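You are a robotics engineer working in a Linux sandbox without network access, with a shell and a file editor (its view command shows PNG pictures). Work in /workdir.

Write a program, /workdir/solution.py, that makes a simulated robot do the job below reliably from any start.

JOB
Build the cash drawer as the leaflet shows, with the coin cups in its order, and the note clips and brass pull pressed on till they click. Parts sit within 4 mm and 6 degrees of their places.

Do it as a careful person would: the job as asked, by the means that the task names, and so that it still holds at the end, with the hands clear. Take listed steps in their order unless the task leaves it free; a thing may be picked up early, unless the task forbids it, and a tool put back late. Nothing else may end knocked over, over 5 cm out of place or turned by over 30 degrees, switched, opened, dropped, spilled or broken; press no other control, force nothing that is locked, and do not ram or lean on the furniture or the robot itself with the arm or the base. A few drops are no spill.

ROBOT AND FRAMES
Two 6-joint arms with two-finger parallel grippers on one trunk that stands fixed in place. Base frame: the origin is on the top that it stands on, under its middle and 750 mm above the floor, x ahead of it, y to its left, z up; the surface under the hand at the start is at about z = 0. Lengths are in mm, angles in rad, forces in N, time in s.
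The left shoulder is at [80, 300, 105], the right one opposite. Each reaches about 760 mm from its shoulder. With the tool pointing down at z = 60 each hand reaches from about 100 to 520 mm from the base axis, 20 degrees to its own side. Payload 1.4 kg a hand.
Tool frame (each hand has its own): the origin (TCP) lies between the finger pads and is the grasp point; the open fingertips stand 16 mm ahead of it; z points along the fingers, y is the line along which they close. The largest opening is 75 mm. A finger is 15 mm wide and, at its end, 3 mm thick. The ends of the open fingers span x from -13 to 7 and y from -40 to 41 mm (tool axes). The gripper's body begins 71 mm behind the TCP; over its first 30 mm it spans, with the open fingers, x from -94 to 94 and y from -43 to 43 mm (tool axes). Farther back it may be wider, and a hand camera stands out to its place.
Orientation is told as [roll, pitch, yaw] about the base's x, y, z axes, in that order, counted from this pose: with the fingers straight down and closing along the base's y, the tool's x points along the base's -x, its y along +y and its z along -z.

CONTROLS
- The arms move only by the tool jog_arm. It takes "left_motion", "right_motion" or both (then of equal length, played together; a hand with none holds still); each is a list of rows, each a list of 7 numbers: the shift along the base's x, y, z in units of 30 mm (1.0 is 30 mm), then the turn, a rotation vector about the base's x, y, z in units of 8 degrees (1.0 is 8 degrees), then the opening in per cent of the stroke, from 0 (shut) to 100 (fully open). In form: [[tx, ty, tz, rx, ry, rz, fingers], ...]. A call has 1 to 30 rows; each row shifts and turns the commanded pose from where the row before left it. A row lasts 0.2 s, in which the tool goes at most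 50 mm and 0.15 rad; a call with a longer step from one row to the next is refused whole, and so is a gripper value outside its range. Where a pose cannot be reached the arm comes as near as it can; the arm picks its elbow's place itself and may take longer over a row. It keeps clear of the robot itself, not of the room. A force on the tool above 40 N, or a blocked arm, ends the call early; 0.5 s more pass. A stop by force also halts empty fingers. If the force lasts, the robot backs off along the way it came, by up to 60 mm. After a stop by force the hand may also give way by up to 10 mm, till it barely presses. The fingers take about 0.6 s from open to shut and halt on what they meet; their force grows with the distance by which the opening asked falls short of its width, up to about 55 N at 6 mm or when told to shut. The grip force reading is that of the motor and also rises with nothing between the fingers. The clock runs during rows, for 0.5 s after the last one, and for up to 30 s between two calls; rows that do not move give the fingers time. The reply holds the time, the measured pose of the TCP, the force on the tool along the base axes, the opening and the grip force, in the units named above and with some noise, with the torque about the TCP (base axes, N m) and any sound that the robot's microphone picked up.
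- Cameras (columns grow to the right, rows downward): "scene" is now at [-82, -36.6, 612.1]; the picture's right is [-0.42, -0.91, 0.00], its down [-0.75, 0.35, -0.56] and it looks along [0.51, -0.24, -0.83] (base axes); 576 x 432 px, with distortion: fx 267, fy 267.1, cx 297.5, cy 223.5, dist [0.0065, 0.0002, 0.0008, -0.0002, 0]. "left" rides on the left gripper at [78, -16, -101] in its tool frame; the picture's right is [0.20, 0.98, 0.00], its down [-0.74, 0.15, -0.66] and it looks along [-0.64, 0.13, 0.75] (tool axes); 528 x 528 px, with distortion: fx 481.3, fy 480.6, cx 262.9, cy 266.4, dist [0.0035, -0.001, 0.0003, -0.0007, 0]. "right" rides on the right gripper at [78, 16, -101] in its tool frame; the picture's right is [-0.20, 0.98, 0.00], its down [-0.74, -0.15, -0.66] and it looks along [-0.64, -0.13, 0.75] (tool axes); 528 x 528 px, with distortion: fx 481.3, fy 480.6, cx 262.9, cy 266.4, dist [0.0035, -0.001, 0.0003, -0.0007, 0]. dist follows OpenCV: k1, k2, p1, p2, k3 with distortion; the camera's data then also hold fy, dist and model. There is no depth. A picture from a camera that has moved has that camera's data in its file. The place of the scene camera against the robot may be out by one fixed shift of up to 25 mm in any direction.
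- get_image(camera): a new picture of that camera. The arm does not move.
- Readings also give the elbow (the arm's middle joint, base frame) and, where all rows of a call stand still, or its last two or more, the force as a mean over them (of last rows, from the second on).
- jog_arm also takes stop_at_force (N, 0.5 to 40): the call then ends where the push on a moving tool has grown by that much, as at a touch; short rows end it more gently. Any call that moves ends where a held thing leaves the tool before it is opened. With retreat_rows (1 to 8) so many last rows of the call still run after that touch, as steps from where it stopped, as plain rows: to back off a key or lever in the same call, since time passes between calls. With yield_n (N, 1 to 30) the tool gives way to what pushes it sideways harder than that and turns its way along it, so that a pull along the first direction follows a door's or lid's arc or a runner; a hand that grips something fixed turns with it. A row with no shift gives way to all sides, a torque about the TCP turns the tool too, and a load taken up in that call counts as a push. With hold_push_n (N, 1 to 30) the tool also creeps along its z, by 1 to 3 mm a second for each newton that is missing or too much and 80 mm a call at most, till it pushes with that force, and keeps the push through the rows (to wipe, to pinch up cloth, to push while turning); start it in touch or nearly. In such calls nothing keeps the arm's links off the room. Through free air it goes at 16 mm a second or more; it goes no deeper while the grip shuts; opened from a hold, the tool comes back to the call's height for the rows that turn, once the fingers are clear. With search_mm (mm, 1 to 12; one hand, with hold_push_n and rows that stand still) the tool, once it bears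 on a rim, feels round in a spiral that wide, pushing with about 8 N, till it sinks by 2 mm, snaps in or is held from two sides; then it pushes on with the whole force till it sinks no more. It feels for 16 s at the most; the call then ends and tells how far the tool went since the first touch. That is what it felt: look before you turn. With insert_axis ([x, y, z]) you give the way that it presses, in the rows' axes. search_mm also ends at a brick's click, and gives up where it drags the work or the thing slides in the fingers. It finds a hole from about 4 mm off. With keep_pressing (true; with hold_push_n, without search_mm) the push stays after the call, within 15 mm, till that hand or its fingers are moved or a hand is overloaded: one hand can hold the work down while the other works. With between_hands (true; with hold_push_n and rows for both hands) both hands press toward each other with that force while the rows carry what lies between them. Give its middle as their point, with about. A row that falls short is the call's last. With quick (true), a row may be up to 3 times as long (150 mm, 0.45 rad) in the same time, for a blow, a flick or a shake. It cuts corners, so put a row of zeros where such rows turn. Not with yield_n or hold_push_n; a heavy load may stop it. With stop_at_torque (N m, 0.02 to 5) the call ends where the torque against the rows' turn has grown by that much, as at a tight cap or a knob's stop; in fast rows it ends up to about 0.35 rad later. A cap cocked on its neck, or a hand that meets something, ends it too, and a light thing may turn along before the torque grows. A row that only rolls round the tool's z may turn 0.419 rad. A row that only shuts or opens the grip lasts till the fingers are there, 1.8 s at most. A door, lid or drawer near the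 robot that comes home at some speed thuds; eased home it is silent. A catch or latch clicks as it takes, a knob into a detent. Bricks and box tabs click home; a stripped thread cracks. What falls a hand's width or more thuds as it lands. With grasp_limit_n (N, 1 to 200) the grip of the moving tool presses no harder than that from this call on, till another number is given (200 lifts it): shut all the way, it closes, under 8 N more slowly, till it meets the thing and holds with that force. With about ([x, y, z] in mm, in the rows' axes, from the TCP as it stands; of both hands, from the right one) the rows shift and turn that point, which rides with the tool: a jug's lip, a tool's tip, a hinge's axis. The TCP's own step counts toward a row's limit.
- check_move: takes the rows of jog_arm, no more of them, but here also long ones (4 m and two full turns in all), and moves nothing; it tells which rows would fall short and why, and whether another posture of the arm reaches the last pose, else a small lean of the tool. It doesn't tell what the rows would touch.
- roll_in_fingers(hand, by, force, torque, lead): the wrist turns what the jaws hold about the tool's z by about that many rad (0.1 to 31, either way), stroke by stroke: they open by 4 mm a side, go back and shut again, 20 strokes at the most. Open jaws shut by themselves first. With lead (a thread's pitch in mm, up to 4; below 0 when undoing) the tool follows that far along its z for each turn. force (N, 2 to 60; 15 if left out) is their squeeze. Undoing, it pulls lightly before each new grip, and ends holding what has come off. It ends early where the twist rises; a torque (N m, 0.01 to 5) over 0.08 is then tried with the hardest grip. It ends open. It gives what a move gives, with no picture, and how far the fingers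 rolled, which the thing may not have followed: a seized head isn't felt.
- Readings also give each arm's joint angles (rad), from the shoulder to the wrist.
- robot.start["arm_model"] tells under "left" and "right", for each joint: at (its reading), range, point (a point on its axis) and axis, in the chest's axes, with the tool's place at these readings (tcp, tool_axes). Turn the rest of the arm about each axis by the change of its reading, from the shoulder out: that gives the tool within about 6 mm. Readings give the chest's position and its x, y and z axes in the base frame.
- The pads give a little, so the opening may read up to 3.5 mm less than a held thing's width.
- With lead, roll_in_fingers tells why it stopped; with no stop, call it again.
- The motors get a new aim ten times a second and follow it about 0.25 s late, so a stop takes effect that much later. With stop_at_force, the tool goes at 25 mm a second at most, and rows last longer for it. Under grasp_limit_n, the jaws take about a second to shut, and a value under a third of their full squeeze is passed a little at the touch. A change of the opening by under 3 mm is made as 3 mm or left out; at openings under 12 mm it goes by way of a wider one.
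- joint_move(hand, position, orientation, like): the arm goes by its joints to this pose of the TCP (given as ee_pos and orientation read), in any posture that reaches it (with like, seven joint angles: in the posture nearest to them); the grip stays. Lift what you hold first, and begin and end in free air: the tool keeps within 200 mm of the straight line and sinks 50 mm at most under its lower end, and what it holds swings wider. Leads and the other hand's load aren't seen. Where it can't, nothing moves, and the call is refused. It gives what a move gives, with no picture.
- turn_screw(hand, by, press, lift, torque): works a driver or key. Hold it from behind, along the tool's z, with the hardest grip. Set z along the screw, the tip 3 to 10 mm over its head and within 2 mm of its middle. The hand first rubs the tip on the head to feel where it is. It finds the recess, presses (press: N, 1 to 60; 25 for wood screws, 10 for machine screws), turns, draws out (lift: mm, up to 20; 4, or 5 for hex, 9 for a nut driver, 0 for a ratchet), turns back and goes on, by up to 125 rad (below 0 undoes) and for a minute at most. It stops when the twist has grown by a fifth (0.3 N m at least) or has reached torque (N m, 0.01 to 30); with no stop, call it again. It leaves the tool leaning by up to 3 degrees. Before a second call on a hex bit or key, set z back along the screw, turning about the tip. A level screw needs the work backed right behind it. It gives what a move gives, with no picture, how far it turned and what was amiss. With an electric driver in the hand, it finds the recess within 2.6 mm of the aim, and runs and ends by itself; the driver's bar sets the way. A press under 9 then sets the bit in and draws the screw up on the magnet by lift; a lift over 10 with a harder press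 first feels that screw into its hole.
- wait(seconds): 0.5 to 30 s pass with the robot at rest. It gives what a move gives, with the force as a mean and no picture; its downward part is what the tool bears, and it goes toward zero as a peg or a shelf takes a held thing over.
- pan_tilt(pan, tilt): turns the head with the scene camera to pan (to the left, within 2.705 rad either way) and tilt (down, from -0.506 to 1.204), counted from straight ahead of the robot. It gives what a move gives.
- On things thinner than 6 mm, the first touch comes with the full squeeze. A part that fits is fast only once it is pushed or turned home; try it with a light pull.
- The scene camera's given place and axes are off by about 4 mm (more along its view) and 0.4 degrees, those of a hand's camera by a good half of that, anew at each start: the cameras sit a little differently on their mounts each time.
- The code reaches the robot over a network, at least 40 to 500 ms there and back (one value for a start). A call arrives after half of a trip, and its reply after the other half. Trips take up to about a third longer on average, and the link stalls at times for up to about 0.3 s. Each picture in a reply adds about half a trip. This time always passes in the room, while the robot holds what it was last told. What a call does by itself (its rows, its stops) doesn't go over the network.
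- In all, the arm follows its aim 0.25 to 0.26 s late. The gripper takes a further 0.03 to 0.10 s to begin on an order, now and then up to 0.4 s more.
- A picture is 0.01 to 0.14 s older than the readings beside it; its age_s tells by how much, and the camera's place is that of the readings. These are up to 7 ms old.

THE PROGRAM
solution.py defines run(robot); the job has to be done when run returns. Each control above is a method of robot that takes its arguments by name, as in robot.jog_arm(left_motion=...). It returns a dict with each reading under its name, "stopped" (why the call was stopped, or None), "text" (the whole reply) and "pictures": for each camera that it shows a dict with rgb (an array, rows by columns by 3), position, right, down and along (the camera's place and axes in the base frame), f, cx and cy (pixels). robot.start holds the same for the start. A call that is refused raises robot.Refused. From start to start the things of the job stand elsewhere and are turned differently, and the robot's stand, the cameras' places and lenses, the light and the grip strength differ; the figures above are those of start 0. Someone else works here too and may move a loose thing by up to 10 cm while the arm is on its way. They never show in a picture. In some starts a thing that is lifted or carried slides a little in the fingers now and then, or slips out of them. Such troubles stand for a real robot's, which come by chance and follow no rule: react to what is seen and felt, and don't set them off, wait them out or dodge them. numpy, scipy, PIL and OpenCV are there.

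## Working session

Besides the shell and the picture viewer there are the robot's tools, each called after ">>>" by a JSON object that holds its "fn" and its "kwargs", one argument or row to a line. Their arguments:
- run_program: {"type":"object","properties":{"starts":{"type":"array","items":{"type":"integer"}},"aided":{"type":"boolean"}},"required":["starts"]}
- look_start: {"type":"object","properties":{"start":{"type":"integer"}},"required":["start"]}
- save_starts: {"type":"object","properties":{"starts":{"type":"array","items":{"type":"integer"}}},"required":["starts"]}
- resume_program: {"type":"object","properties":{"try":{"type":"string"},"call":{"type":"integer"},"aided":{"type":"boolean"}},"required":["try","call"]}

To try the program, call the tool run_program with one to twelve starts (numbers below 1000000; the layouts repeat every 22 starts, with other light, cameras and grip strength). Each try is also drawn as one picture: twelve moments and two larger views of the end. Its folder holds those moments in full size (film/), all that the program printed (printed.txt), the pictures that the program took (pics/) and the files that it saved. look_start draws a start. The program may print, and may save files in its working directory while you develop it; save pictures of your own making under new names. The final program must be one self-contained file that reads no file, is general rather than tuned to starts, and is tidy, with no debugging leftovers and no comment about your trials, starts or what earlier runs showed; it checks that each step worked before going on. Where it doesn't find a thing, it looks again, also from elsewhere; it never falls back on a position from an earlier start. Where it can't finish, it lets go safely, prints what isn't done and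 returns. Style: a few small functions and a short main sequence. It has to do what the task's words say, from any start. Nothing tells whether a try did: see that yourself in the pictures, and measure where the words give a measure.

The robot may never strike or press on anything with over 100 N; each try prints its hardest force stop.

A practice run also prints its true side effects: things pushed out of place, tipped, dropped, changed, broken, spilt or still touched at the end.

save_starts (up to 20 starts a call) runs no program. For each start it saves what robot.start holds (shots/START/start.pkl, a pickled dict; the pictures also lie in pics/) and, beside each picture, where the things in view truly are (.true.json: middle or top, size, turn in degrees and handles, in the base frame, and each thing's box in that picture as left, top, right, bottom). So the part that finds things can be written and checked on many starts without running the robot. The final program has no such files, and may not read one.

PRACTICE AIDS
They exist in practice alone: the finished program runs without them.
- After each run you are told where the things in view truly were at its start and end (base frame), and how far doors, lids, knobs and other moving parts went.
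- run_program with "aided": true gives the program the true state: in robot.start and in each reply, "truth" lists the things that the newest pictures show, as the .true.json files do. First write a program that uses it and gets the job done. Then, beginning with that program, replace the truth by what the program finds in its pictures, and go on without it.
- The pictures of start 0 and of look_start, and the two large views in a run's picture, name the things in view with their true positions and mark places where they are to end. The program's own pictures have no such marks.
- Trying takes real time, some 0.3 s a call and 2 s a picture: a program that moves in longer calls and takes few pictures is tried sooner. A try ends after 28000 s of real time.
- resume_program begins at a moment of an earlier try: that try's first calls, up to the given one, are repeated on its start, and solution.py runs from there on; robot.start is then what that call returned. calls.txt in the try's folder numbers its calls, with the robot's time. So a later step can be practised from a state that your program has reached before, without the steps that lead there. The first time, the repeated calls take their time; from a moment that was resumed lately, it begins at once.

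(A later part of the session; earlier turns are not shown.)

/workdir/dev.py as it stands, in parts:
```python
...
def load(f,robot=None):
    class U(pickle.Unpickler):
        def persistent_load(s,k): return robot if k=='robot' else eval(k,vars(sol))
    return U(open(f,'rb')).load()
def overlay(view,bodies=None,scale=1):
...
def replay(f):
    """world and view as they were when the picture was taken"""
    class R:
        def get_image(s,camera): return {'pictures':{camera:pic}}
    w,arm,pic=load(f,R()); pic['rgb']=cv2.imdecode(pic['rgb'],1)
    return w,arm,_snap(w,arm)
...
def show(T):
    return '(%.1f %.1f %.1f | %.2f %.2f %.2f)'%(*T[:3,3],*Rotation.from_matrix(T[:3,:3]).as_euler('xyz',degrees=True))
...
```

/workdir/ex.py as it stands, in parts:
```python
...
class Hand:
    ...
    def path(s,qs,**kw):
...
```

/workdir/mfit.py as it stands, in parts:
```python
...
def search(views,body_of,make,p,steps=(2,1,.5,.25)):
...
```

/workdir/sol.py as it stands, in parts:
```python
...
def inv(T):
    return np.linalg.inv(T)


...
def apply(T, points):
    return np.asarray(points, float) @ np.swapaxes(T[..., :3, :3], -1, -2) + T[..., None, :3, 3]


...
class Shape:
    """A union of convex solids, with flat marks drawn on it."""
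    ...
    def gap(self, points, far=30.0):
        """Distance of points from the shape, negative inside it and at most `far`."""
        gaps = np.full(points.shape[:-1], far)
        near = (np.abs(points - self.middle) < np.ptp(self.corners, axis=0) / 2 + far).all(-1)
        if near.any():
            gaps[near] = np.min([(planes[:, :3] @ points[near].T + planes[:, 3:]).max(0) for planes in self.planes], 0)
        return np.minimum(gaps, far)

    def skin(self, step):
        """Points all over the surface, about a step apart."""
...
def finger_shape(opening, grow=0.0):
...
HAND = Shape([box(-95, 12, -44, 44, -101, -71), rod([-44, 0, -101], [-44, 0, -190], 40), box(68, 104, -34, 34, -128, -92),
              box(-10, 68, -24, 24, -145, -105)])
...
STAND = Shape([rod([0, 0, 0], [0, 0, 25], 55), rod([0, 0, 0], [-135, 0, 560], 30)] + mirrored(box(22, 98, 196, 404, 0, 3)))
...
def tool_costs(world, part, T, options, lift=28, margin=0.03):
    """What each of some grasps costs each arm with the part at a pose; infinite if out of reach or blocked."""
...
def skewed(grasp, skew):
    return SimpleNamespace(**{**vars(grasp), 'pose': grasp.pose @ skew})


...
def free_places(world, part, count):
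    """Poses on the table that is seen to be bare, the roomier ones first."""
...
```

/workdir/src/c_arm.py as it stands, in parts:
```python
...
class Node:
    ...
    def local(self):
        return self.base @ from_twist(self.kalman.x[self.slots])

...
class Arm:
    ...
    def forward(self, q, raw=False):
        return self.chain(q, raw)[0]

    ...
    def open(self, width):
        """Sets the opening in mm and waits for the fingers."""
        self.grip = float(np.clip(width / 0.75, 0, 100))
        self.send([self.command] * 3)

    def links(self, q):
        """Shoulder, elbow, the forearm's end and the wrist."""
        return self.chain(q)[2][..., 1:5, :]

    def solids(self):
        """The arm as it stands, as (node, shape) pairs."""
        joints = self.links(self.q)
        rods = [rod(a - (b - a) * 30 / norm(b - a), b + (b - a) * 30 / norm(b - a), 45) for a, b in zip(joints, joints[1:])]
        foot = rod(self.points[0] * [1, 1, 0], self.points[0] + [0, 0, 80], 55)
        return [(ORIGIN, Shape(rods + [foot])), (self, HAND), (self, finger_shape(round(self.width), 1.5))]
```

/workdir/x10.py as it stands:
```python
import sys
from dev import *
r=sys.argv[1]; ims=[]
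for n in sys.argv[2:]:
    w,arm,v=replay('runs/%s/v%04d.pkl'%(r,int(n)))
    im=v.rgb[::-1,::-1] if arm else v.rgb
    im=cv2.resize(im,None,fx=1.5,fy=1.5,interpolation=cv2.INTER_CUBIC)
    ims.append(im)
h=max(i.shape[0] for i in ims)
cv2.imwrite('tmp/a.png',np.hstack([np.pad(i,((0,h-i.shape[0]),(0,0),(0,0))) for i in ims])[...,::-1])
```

```bash
cd /workdir; cat > x11.py <<'E'
from dev import *
import re
out,rq=pickle.load(open('runs/034_start18/probe.pkl','rb'))
w,_=load('runs/030_start18/ck0120.pkl' if os.path.exists('runs/030_start18/ck0120.pkl') else sorted(__import__('glob').glob('runs/030_start18/ck*'))[0])
L,R=w.arms; w.kalman.x*=0; R.q=rq
rows=[]
mast=Shape(STAND.solids[1:2]); foot=Shape(STAND.solids[:1])
for qs,t in out:
    m=re.search(r'row (\d+): ([^;]*); short by ([\d.]+)',t)
    k=int(m[1])-1 if m else 5
    q=qs[k]; T=L.forward(q)
    hand=apply(T,np.r_[finger_shape(75).skin(7),HAND.skin(16)]); j=L.links(q); bones=np.concatenate([np.linspace(a,b,8) for a,b in zip(j[1:],j[2:])])
    def oth(p,far): return min(s.gap(apply(inv(n.pose),p),far).min() for n,s in R.solids())
    rows.append((m[2][:34] if m else 'ok',float(m[3]) if m else 0,k,mast.gap(hand,200.).min(),foot.gap(hand,200.).min(),mast.gap(bones,250.).min()-45,oth(hand,200.),oth(bones,250.)-45,*T[:3,3]))
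rows.sort(key=lambda r:(r[0],min(r[3:8])))
for r in rows:
    if r[0]!='ok' or min(r[3:8])<22: print('%-36s short %3d row %d | mast %4d foot %4d bones %4d | other %4d %4d | %4d %4d %4d'%r)
E
python x11.py | awk '$1!="ok" || NR%3==0' | head -90
```

```text
ok                                   short   0 row 5 | mast   93 foot   87 bones   54 | other   -6   13 |   13 -194   89
ok                                   short   0 row 5 | mast  151 foot  118 bones   79 | other    0   44 |  125 -224   63
ok                                   short   0 row 5 | mast   45 foot   41 bones    3 | other   50   47 |    5 -143   61
ok                                   short   0 row 5 | mast  134 foot  107 bones   98 | other    7   57 |  153 -202   69
ok                                   short   0 row 5 | mast   10 foot   74 bones  107 | other  200  205 |  107   79   51
ok                                   short   0 row 5 | mast   15 foot   50 bones  134 | other  200  205 |  110   38   36
ok                                   short   0 row 5 | mast   17 foot   26 bones   54 | other  200  154 |   61   90   68
ok                                   short   0 row 5 | mast   21 foot   44 bones   39 | other  184  205 |  127   39   63
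the arm would meet the robot's bod   short  32 row 3 | mast  -27 foot   68 bones  -35 | other  200  205 |   45   76  112
the arm would meet the robot's bod   short  30 row 2 | mast  -26 foot   38 bones   -3 | other  186  195 |   57   51   86
the arm would meet the robot's bod   short  17 row 4 | mast  -23 foot  118 bones   27 | other  200  205 |   28   50  163
the arm would meet the robot's bod   short   3 row 3 | mast   -3 foot   88 bones  -13 | other  200  205 |   59   59  139
the arm would meet the robot's bod   short  32 row 5 | mast   86 foot   82 bones   57 | other   -9   33 |   47 -218   47
the arm would meet the robot's bod   short   5 row 4 | mast   -9 foot  110 bones   38 | other  200  205 |   57   35  155
the arm would meet the robot's bod   short  23 row 5 | mast   -9 foot   18 bones    6 | other  200  205 |   48  101   34
the arm would meet the robot's bod   short  10 row 5 | mast   -9 foot   38 bones  112 | other  200  173 |  101   68   51
the arm would meet the robot's bod   short  15 row 5 | mast   -8 foot  130 bones   69 | other  172  173 |   -9   18  179
the arm would meet the robot's bod   short  16 row 4 | mast   -4 foot   61 bones   26 | other  200  205 |   33   75  108
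the arm would meet the robot's bod   short  16 row 4 | mast   -4 foot  120 bones   24 | other  200  205 |   30  100  162
the arm would meet the robot's bod   short  12 row 4 | mast   -4 foot   61 bones   43 | other  200  205 |   69   74  101
the arm would meet the robot's bod   short  14 row 5 | mast   -3 foot   38 bones   62 | other  123  137 |   64  -22   79
the arm would meet the robot's bod   short  28 row 5 | mast   -2 foot    3 bones   78 | other  200  205 |   49   53   43
the arm would meet the robot's bod   short  13 row 5 | mast   -1 foot   14 bones   47 | other  118   89 |   24  -26   57
the arm would meet the robot's bod   short   6 row 5 | mast    0 foot   46 bones   14 | other  200  205 |  119    3   76
the arm would meet the robot's bod   short  17 row 5 | mast    3 foot   23 bones   65 | other  170  146 |  129   39   24
the arm would meet the robot's bod   short  18 row 5 | mast   15 foot    7 bones   89 | other  200  205 |   40   22   35
the arm would meet the robot's bod   short  22 row 3 | mast    9 foot   33 bones   44 | other  200  205 |   45   54   71
the arm would meet the robot's bod   short  48 row 5 | mast   71 foot   67 bones   55 | other   10   28 |   33 -180   43
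the arm would meet the robot's bod   short  26 row 5 | mast   72 foot   69 bones   41 | other   12   21 |   90 -174   54
the arm would meet the robot's bod   short  21 row 4 | mast   19 foot   12 bones   87 | other  200  205 |   15   88   52
the arm would meet the robot's bod   short  50 row 5 | mast   85 foot   67 bones   83 | other   14   23 |   71 -186   31
the arm would meet the robot's bod   short  41 row 4 | mast   19 foot  147 bones   22 | other  200  205 |   30   65  193
the arm would meet the robot's bod   short  14 row 5 | mast   44 foot   73 bones  124 | other  200  205 |   88  158   58
```

```bash
cd /workdir; grep -v "^  fit" runs/030_start8/log.txt | sed -n '/^LEG yellow/,/green cup: no grasp/p' | grep -v "weigh\|locate\|examine\|in hand\|aim" | cut -c1-130 | head -90; grep -a "truly\|case" runs/030_start8/*.txt | head -3 | cut -c1-200; python x10.py 030_start8 $(ls runs/030_start8/v*.pkl | sed 's/.*v0*\([0-9]*\).pkl/\1/' | awk '$1>=967 && $1<=1003' | tail -n 1) 1238
```

```text
LEG yellow cup  right grasp 4 tilt 8 skew 0 -> home tilt 8 0s
 hold [826] width 3.1 (-0.2 -2.0 -4.1 | 1.09 0.44 -0.32)
   blocked at 34.7 (4.8 -2.2 34.1 | 1.41 0.15 -0.89)
   blocked at 34.0 (6.9 -4.0 33.0 | 2.46 0.24 -0.64)
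   blocked at 32.8 (4.0 -3.2 32.3 | 1.12 0.07 -0.40)
   blocked at 32.4 (0.6 -1.1 31.9 | 1.14 0.32 -0.31)
   blocked at 32.8 (7.0 -4.6 32.3 | 1.40 0.07 -0.59)
   blocked at 32.9 (2.5 -1.8 32.4 | 0.69 -0.46 -0.33)
   blocked at 32.7 (3.8 -5.1 32.2 | 1.28 -0.07 -1.72)
   blocked at 33.0 (5.4 -3.9 32.4 | 1.64 0.12 -1.14)
   blocked at 33.0 (7.8 -7.0 32.5 | 1.50 0.04 -1.36)
   blocked at 33.4 (5.7 -2.4 32.7 | -0.44 -1.23 -0.88)
   blocked at 1.0 (0.6 0.7 0.0 | 2.25 0.46 -0.22)
 PLACED [897] True False (-0.8 -0.2 -1.3 | 0.88 -0.01 -0.04) 2.0
CHECKPOINT FITTED yellow cup 897 t=1974
LEG red cup  right grasp 4 tilt 7 skew 0 -> home tilt 8 0s
red cup: the hand does not get to it
RECOVER [913] [('left', 74.8, False), ('right', 15.4, False)]
LOCATED red cup [919] (296.3 45.1 -0.3 | 0.41 -0.18 4.89)
LEG red cup  right grasp 0 tilt 24 skew 0 -> home tilt 24 0s
 hold [933] width 3.1 (1.9 -1.5 1.5 | 0.19 0.11 0.32)
   blocked at 33.2 (5.2 -5.8 32.7 | 0.24 -0.73 0.79)
   blocked at 33.6 (7.2 -9.5 33.2 | 0.81 0.22 -1.93)
   blocked at 1.6 (0.7 -5.8 1.4 | 0.70 -0.07 -0.55)
 PLACED [967] True False (-1.1 0.4 -2.2 | 0.06 -0.17 0.18) 2.6
CHECKPOINT FITTED red cup 967 t=2113
LEG green cup  right grasp 6 tilt 0 skew 0 -> home tilt 0 0s
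 hold [984] width 3.1 (0.6 1.2 -0.2 | 0.03 0.09 -0.28)
   blocked at 53.7 (1.6 -2.7 53.4 | 0.71 -0.24 -0.05)
   blocked at 54.0 (3.8 -5.4 53.7 | 0.53 -0.20 -1.37)
   blocked at 55.0 (2.6 -5.9 54.5 | 0.42 -0.76 -0.51)
   blocked at 54.5 (2.9 -4.8 52.8 | 3.66 -0.93 -0.33)
   blocked at 54.4 (6.1 -5.7 53.9 | 1.19 -0.25 -1.01)
   blocked at 54.4 (7.8 -4.7 53.6 | -0.07 -1.58 -0.28)
   blocked at 54.4 (2.2 -9.4 54.3 | 0.09 -0.06 -1.05)
   blocked at 54.4 (1.4 -1.2 53.6 | 0.85 -1.26 -0.29)
   blocked at 54.4 (6.8 -4.0 53.5 | 0.62 -1.47 0.53)
   blocked at 54.3 (7.0 -6.5 53.7 | 0.87 -0.69 -0.95)
   blocked at 54.1 (-0.1 -4.6 53.6 | -0.38 -0.79 -0.22)
   blocked at 54.3 (4.4 -9.1 53.9 | 0.39 -0.61 -1.11)
   blocked at 54.3 (3.0 -3.8 54.1 | 0.21 -0.29 -0.77)
   blocked at 54.2 (7.8 -5.9 53.8 | 0.61 -0.50 -0.37)
   blocked at 54.1 (2.6 -3.7 53.3 | -0.02 -1.78 -0.15)
   blocked at 54.3 (2.6 -5.3 53.8 | 0.67 -0.75 -0.55)
   blocked at 54.3 (2.8 -7.8 53.7 | 1.05 -0.57 -0.42)
   blocked at 54.4 (2.3 -1.0 53.4 | 0.63 -1.54 -0.16)
   blocked at 54.2 (6.1 -8.6 53.8 | 0.87 -0.26 -0.50)
   blocked at 54.2 (5.9 -7.3 53.7 | 0.85 -0.33 -1.37)
   blocked at 54.5 (5.7 -5.5 53.9 | -0.90 -0.66 0.20)
   blocked at 54.3 (3.7 -6.3 54.2 | 0.16 -0.16 -0.87)
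   blocked at 54.3 (3.5 -5.2 53.7 | 1.24 -0.34 -1.24)
   blocked at 54.3 (3.1 -5.2 53.8 | 0.70 -0.48 -0.77)
   blocked at 54.2 (3.8 -8.7 53.8 | 0.52 -0.41 -1.17)
   blocked at 54.4 (4.0 -6.1 53.8 | 0.92 -0.59 -0.41)
   blocked at 54.1 (4.5 -4.0 53.3 | 0.28 -1.40 0.17)
   blocked at 54.2 (3.8 -8.4 53.9 | 0.73 -0.22 -0.70)
   blocked at 54.1 (3.5 -3.4 53.5 | 0.48 -1.07 0.51)
   blocked at 54.3 (7.5 -8.7 53.8 | 0.41 -0.58 -1.17)
   blocked at 54.2 (7.9 -6.5 53.6 | 0.83 -0.79 -0.78)
   blocked at 53.8 (2.4 -5.9 53.5 | 0.27 -0.54 -0.33)
   blocked at 53.9 (6.0 -9.9 53.6 | 0.45 -0.18 -0.38)
   blocked at 54.1 (8.0 -8.2 53.5 | 0.65 -0.99 -0.49)
   blocked at 53.9 (8.5 -8.2 53.5 | 0.49 -0.39 -1.14)
   blocked at 53.7 (0.4 -7.4 53.7 | 0.07 -0.11 -0.46)
   blocked at 54.3 (4.6 -7.7 53.7 | 0.30 -1.01 -0.63)
   blocked at 54.3 (2.5 -7.3 53.6 | -0.59 -1.10 0.84)
   blocked at 54.1 (4.7 -7.2 53.7 | 0.22 -0.68 -0.58)
   blocked at 53.8 (4.0 -6.0 53.2 | 0.52 -0.95 0.56)
   blocked at 53.9 (3.4 -1.3 53.4 | -0.41 -0.79 -0.18)
   blocked at 53.9 (3.7 -3.7 53.6 | -0.12 -0.52 -0.09)
green cup: it does not go in
RECOVER [1216] [('left', 74.8, False), ('right', 3.1, True)]
LOCATED green cup [1232] (204.9 149.3 0.0 | 0.46 0.05 -127.75)
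HAS MOVED red cup [1236]
LOCATED red cup [1238] (263.3 -193.3 0.7 | -0.48 0.44 -0.42)
green cup: no grasp gets at it
runs/030_start8/log.txt:  fit 6 cam 18.0mm 0.09deg 0.3s jig 0.80/18 d12.9/0.0, case 0.84/52, rack 0.74/12, clip ho 0.77/25, back bo 0.83/22 d0.6/0.1, cross r 0.78/10, divider 0.81/8, divider 0.81/8 d0
runs/030_start8/log.txt:  fit 8 cam 0.2mm 0.04deg 0.1s jig 0.80/18, case 0.84/52, rack 0.76/12, clip ho 0.79/13, back bo 0.83/22, cross r 0.78/9, divider 0.82/8, divider 0.81/8, oak fro 0.84/26
runs/030_start8/log.txt:  fit 10 cam 5.4mm 3.59deg 0.5s jig 0.77/73 d1.9/0.1, case 0.75/218, clip ho 0.82/9, back bo 0.77/28 d0.6/0.1, cross r 0.81/18 d0.8/0.6, oak fro 0.86/16 d0.9/0.1
```

View /workdir/tmp/a.png

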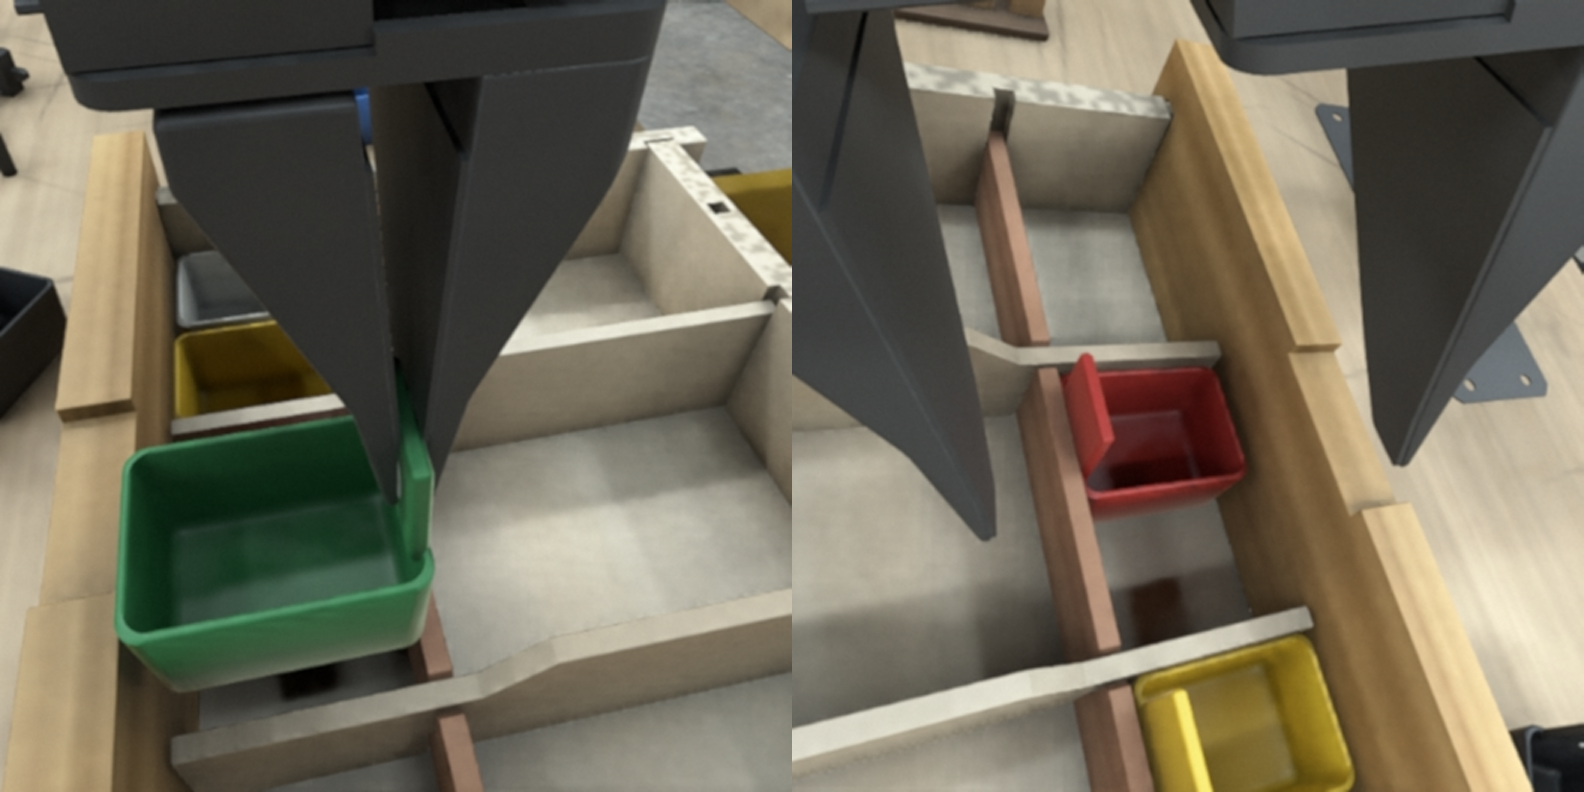

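```bash
cd /workdir; ls runs/030_start8/v*.pkl | sed 's/.*v0*\([0-9]*\).pkl/\1/' | awk '$1>=955 && $1<=995' | tr '\n' ' '; python x10.py 030_start8 967 970; sed -n '/hold \[933\]/,/LEG green/p' runs/030_start8/log.txt | tail -n 16 | cut -c1-200
```

```text
962 967 970 973 975 986 989 991    blocked at 33.6 (7.2 -9.5 33.2 | 0.81 0.22 -1.93)
  [955] aim -1.1 -0.0 39 (1.2 -0.4 41.2 | 0.67 -0.13 -0.24) F -2 -2 -4
  [957] aim -1.0 0.3 21 (-1.4 -1.6 18.5 | -0.58 0.76 -0.15) F 0 1 2
  [958] aim -1.0 0.9 8 (-0.9 1.4 9.5 | 0.28 0.20 0.10) F 4 2 1
  [959] aim -1.3 -0.8 -1 (0.2 -6.4 1.3 | -0.12 0.98 -0.21) F 0 2 7
  [960] aim -2.0 0.9 -9 (-0.8 -4.0 0.7 | -0.03 -0.32 -0.65) F 4 -2 7
  fit 962 cam 0.5mm 0.12deg 0.7s case 0.69/46, clip ho 0.76/4, back bo 0.72/10, cross r 0.74/37, divider 0.82/66, divider 0.04/17, oak fro 0.67/36, yellow  0.52/21 d0.6/0.7, white c 0.60/22, note cl 0
  fit 962 cam 0.0mm 0.00deg 0.2s red cup 0.70/193
   in hand [962] (-1.8 -0.4 -1.6 | -0.36 -0.15 -0.06) off (0.7 -5.8 1.4 | 0.70 -0.07 -0.55)
   blocked at 1.6 (0.7 -5.8 1.4 | 0.70 -0.07 -0.55)
  fit 967 cam 0.3mm 0.16deg 0.6s case 0.79/66, clip ho 0.81/7, back bo 0.71/30, cross r 0.78/38, divider 0.82/75, divider 0.05/26, oak fro 0.73/49, green c 0.73/6, blue cu 0.69/21, yellow  0.64/27, bl
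  fit 967 cam 0.0mm 0.00deg 0.1s red cup 0.57/121 d2.5/0.3
 PLACED [967] True False (-1.1 0.4 -2.2 | 0.06 -0.17 0.18) 2.6
CHECKPOINT FITTED red cup 967 t=2113
  fit 970 cam 0.1mm 0.00deg 0.2s jig 0.83/8, case 0.82/27, rack 0.79/42, clip ho 0.78/15, back bo 0.83/27, cross r 0.76/5, divider 0.74/5, divider 0.78/4, oak fro 0.85/40, red cup 0.66/3, green c 0.82
LEG green cup  right grasp 6 tilt 0 skew 0 -> home tilt 0 0s
```

View /workdir/tmp/a.png

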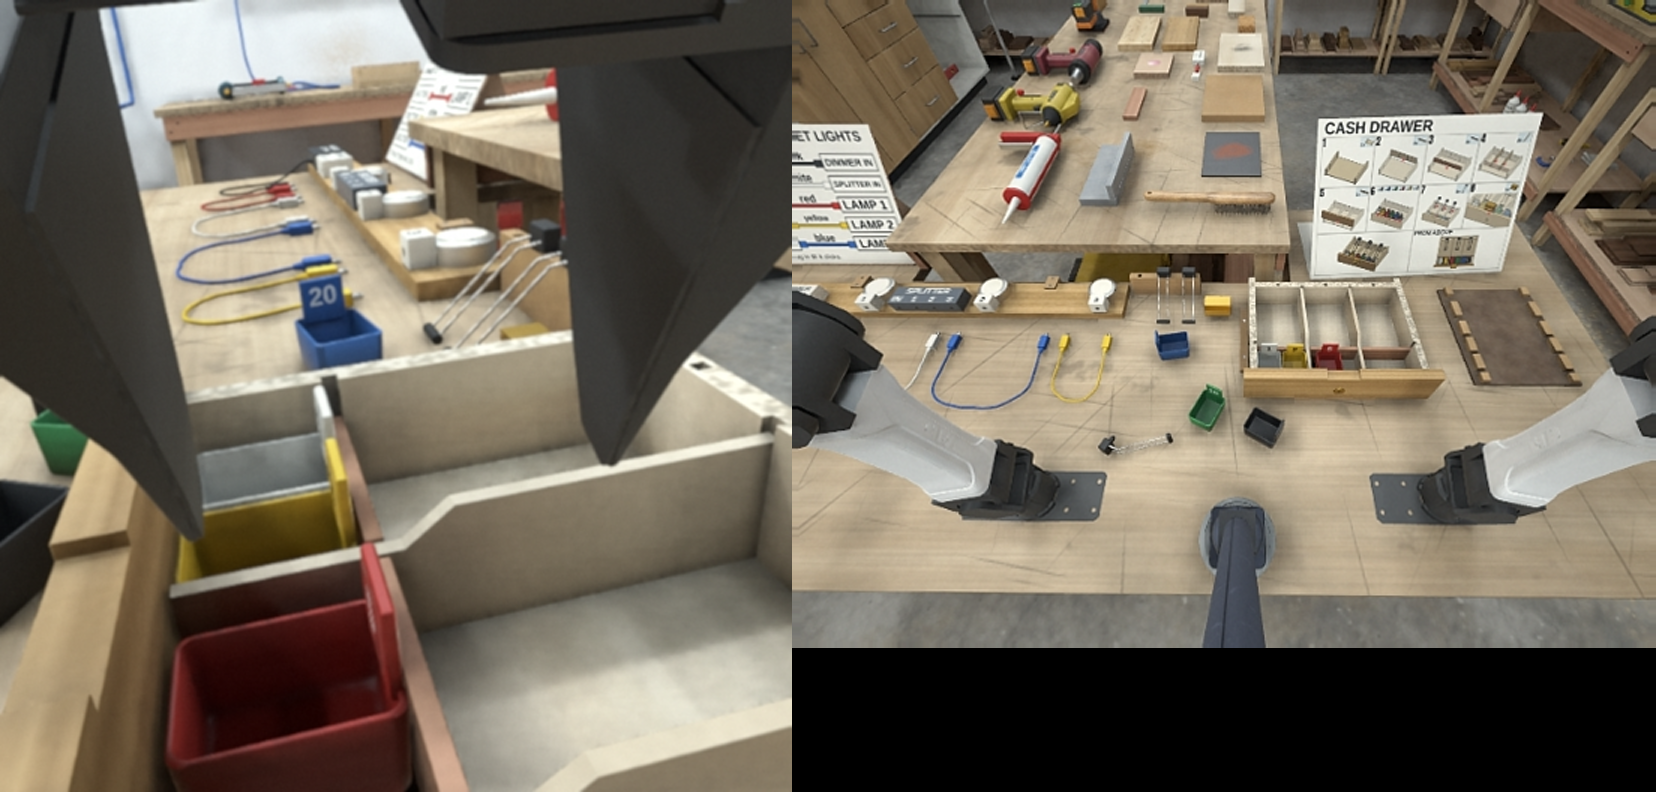

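```bash
cd /workdir; cat > x12.py <<'E'
from dev import *
for f in 'runs/030_start8/tr0511.pkl','runs/030_start18/tr0955.pkl','runs/030_start8/tr0722.pkl':
    w,_=load(f); arm=w.arms[1]; part=arm.load
    places=free_places(w,part,60); held=skewed(arm.grasp,inv(part.local@arm.grasp.pose))
    costs=np.array([tool_costs(w,part,p,[held])[1,0] for p in places])
    print(len(places),np.sort(costs)[:5],[show(p) for p in places[:3]])
E
python x12.py; sed -n '/RECOVER \[511\]/,/LOCATED oak/p' runs/030_start8/log.txt | cut -c1-200 | head -20
```

```text
0 [] []
2 [inf inf] ['(175.0 -100.0 35.0 | 0.00 0.00 -3.98)', '(235.0 110.0 35.0 | 0.00 0.00 -24.30)']
0 [] []
RECOVER [511] [('left', 75.0, False), ('right', 17.8, True)]
locate oak front [516]
  fit 521 cam 1.2mm 0.32deg 0.4s jig 0.66/11, case 0.70/59, rack 0.75/62, back bo 0.63/33, cross r 0.80/13, divider 0.79/38, divider 0.76/28
  fit 521 cam 0.0mm 0.00deg 0.2s oak fro 0.79/107 d17.7/2.6
  fit 523 cam 2.8mm 0.67deg 0.4s jig 0.80/11, case 0.81/90, rack 0.80/76, cross r 0.82/30, divider 0.74/17, divider 0.80/60, yellow  0.70/8
  fit 523 cam 0.2mm 0.02deg 0.1s oak fro 0.82/116
LOCATED oak front [523] (233.0 -169.4 95.7 | -0.12 0.28 -2.58)
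```

```bash
cd /workdir; grep "fit 1348" runs/030_start18/log.txt | cut -c1-120; python - <<'E'
from dev import *
w,arm,v=replay('runs/030_start18/v1348.pkl')
a=cv2.resize(v.rgb[::-1,::-1],None,fx=1.4,fy=1.4); b=overlay(v,[arm.load],1.4) if 0 else cv2.resize(np.ascontiguousarray(overlay(v,[arm.load])),None,fx=1.4,fy=1.4)
cv2.imwrite('tmp/a.png',np.hstack([a,b])[...,::-1])
E
```

```text
  fit 1348 cam 1.0mm 0.11deg 0.4s jig 0.75/27, case 0.64/8, clip ho 0.62/20, divider 0.57/6, note cl 0.65/12, note cl 0.
  fit 1348 cam 0.0mm 0.00deg 0.1s note cl 0.24/68
  fit 1348 cam 0.0mm 0.00deg 0.1s note cl 0.36/83
  fit 1348 cam 0.0mm 0.00deg 0.1s note cl 0.33/87
```

View /workdir/tmp/a.png

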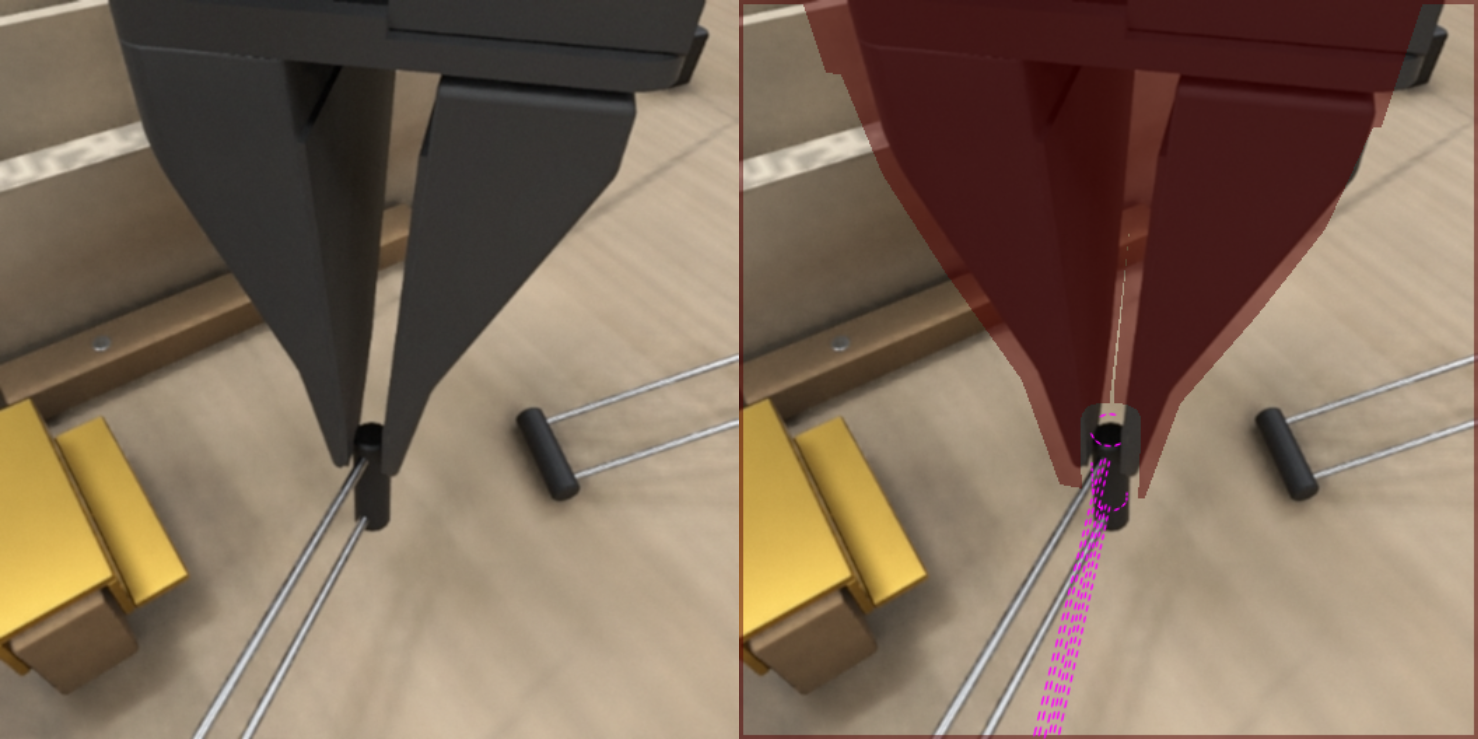

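```bash
cd /workdir; sed -n '/hold \[134/,$p' runs/030_start18/log.txt | grep "^ hold\|in hand\|^LEG\|fit .* cam 0.0mm.*note cl" | cut -c1-120 | head -70
```

```text
 hold [1346] width 6.6 (1.0 0.4 -13.3 | -0.04 0.49 -0.33)
  fit 1348 cam 0.0mm 0.00deg 0.1s note cl 0.24/68
  fit 1348 cam 0.0mm 0.00deg 0.1s note cl 0.36/83
  fit 1348 cam 0.0mm 0.00deg 0.1s note cl 0.33/87
  fit 1363 cam 0.0mm 0.00deg 0.3s jig 0.77/11, case 0.81/27, rack 0.80/43, clip ho 0.86/19, back bo 0.85/26, cross r 0.8
LEG note clip  left grasp 27 tilt 15 skew 0 -> PASS home tilt 8 2s
  fit 1375 cam 0.0mm 0.00deg 0.3s jig 0.77/11, case 0.80/27, rack 0.80/43, clip ho 0.86/19, back bo 0.85/26, cross r 0.8
LEG note clip  right grasp 8 tilt 17 skew 0 -> home tilt 8 0s
 hold [1388] width 25.1 (0.8 1.0 1.1 | -0.36 0.02 -0.22)
  fit 1390 cam 0.0mm 0.00deg 0.2s note cl 0.79/117 d2.4/0.4
   in hand [1390] (-2.2 -0.2 -2.9 | -0.28 -0.28 -0.13) off (-220.0 286.3 -24.7 | 0.82 25.23 158.52)
  fit 1394 cam 0.0mm 0.00deg 0.1s note cl 0.80/115
   in hand [1394] (-2.5 -0.2 -2.6 | -0.46 0.05 -0.12) off (1.1 1.6 27.5 | -0.06 0.68 0.30)
  fit 1396 cam 0.0mm 0.00deg 0.3s note cl 0.79/109
   in hand [1396] (-2.7 -0.3 -2.4 | -0.50 0.45 -0.10) off (1.2 1.5 15.4 | -0.06 0.95 0.02)
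  fit 1404 cam 0.0mm 0.00deg 0.1s note cl 0.78/104
   in hand [1404] (-2.7 -0.3 -2.3 | -0.51 0.88 -0.05) off (1.4 -0.5 -0.1 | -0.01 -0.58 -0.10)
  fit 1414 cam 0.0mm 0.01deg 0.1s note cl 0.73/53 d0.8/0.2
  fit 1417 cam 0.0mm 0.00deg 0.3s jig 0.79/11, case 0.81/27, rack 0.76/43, clip ho 0.86/19, back bo 0.84/24, cross r 0.8
LEG note clip ASIDE right grasp 24 tilt 0 skew 0 -> (250.0 25.0 12.9 | -90.00 0.00 -67.19) 6s
 hold [1428] width 6.6 (-0.2 -1.5 -0.3 | 0.56 -0.34 -0.05)
  fit 1430 cam 0.0mm 0.00deg 0.2s note cl 0.82/13 d1.5/0.5
   in hand [1430] (-0.5 -0.1 -0.3 | -0.04 -0.13 -0.06) off (-326.6 223.2 -17.4 | -89.95 -1.45 80.94)
  fit 1433 cam 0.0mm 0.00deg 0.1s note cl 0.79/13
   in hand [1433] (-0.6 -0.2 -0.3 | -0.06 -0.10 -0.09) off (-180.3 337.1 -21.8 | -89.95 0.24 -66.86)
  fit 1443 cam 0.0mm 0.00deg 0.3s jig 0.77/11, case 0.80/27, rack 0.77/43, clip ho 0.86/19, back bo 0.84/24, cross r 0.7
LEG note clip ASIDE left grasp 24 tilt 0 skew 0 -> (405.0 105.0 12.9 | -90.00 0.00 -12.33) 4s
  fit 1455 cam 0.0mm 0.00deg 0.5s jig 0.78/11, case 0.80/27, rack 0.76/43, clip ho 0.86/19, back bo 0.85/24, cross r 0.8
LEG note clip ASIDE left grasp 24 tilt 0 skew 0 -> (225.0 115.0 12.9 | -90.00 0.00 -49.41) 4s
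  fit 1467 cam 0.0mm 0.00deg 0.3s jig 0.77/11, case 0.80/27, rack 0.78/42, clip ho 0.86/19, back bo 0.85/24, cross r 0.8
LEG note clip ASIDE left grasp 24 tilt 0 skew 0 -> (110.0 -40.0 12.9 | -90.00 0.00 -173.37) 4s
  fit 1490 cam 0.0mm 0.00deg 0.3s jig 0.77/11, case 0.80/27, rack 0.78/42, clip ho 0.86/19, back bo 0.85/25, cross r 0.7
LEG note clip ASIDE right grasp 25 tilt 0 skew 0 -> (205.0 130.0 12.9 | -90.00 0.00 -32.33) 5s
 hold [1501] width 6.6 (-0.4 0.1 1.3 | 0.08 -0.00 0.08)
  fit 1503 cam 0.0mm 0.00deg 0.1s note cl 0.80/92 d2.0/0.8
   in hand [1503] (-1.5 0.0 -2.1 | 0.02 -0.77 -0.28) off (-178.6 337.6 -23.4 | -90.65 0.35 -67.16)
  fit 1505 cam 0.0mm 0.00deg 0.1s note cl 0.81/91 d0.6/0.4
   in hand [1505] (-1.4 -0.0 -2.3 | 0.06 -1.21 -0.36) off (-222.0 436.3 -21.4 | -90.01 0.95 -33.85)
  fit 1515 cam 0.0mm 0.00deg 0.2s jig 0.77/11, case 0.80/27, rack 0.76/43, clip ho 0.86/19, back bo 0.85/25, cross r 0.7
LEG note clip ASIDE left grasp 24 tilt 0 skew 0 -> (290.0 90.0 12.9 | -90.00 0.00 6.76) 4s
  fit 1543 cam 0.0mm 0.00deg 0.3s jig 0.77/11, case 0.80/27, rack 0.76/43, clip ho 0.86/19, back bo 0.85/25, cross r 0.7
LEG note clip ASIDE right grasp 25 tilt 0 skew 0 -> (110.0 -65.0 12.9 | -90.00 0.00 -177.92) 5s
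  fit 1546 cam 0.0mm 0.00deg 0.1s note cl 0.24/34
 hold [1556] width 6.6 (0.4 -0.1 -0.8 | -0.10 -0.10 0.16)
  fit 1558 cam 0.0mm 0.00deg 0.1s note cl 0.80/72 d4.9/3.2
   in hand [1558] (-1.7 0.0 -0.1 | -0.12 -2.69 1.52) off (-225.3 435.2 -28.8 | -92.70 2.50 -40.00)
  fit 1561 cam 0.0mm 0.00deg 0.1s note cl 0.75/74
   in hand [1561] (-1.5 -0.0 -0.4 | -0.15 -2.98 1.84) off (-322.0 245.3 -22.4 | -90.52 0.45 -176.24)
  fit 1571 cam 0.0mm 0.00deg 0.2s jig 0.77/11, case 0.81/27, rack 0.79/43, clip ho 0.86/19, back bo 0.85/25, cross r 0.8
LEG note clip ASIDE left grasp 24 tilt 0 skew 0 -> (345.0 120.0 12.9 | -90.00 0.00 15.83) 4s
  fit 1594 cam 0.0mm 0.00deg 0.2s jig 0.77/11, case 0.81/27, rack 0.77/43, clip ho 0.86/19, back bo 0.85/25, cross r 0.8
LEG note clip ASIDE right grasp 25 tilt 0 skew 0 -> PASS (230.0 35.0 10.0 | 0.00 25.70 160.14) 4s
  fit 1597 cam 0.0mm 0.00deg 0.0s note cl 0.34/35
  fit 1597 cam 0.0mm 0.01deg 0.1s note cl 0.78/31 d3.0/1.7
 hold [1604] width 6.6 (0.2 0.5 2.0 | 0.09 0.23 -0.07)
  fit 1606 cam 0.0mm 0.00deg 0.1s note cl 0.82/90
   in hand [1606] (0.1 -0.1 -2.3 | -0.09 -0.45 -0.07) off (-323.8 250.2 -19.9 | -90.13 0.16 -177.07)
  fit 1630 cam 0.0mm 0.00deg 0.3s jig 0.77/11, case 0.80/27, rack 0.77/43, clip ho 0.86/18, back bo 0.85/25, cross r 0.8
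  fit 1643 cam 0.0mm 0.00deg 0.2s jig 0.77/11, case 0.80/27, rack 0.76/43, clip ho 0.86/19, back bo 0.85/25, cross r 0.8
```

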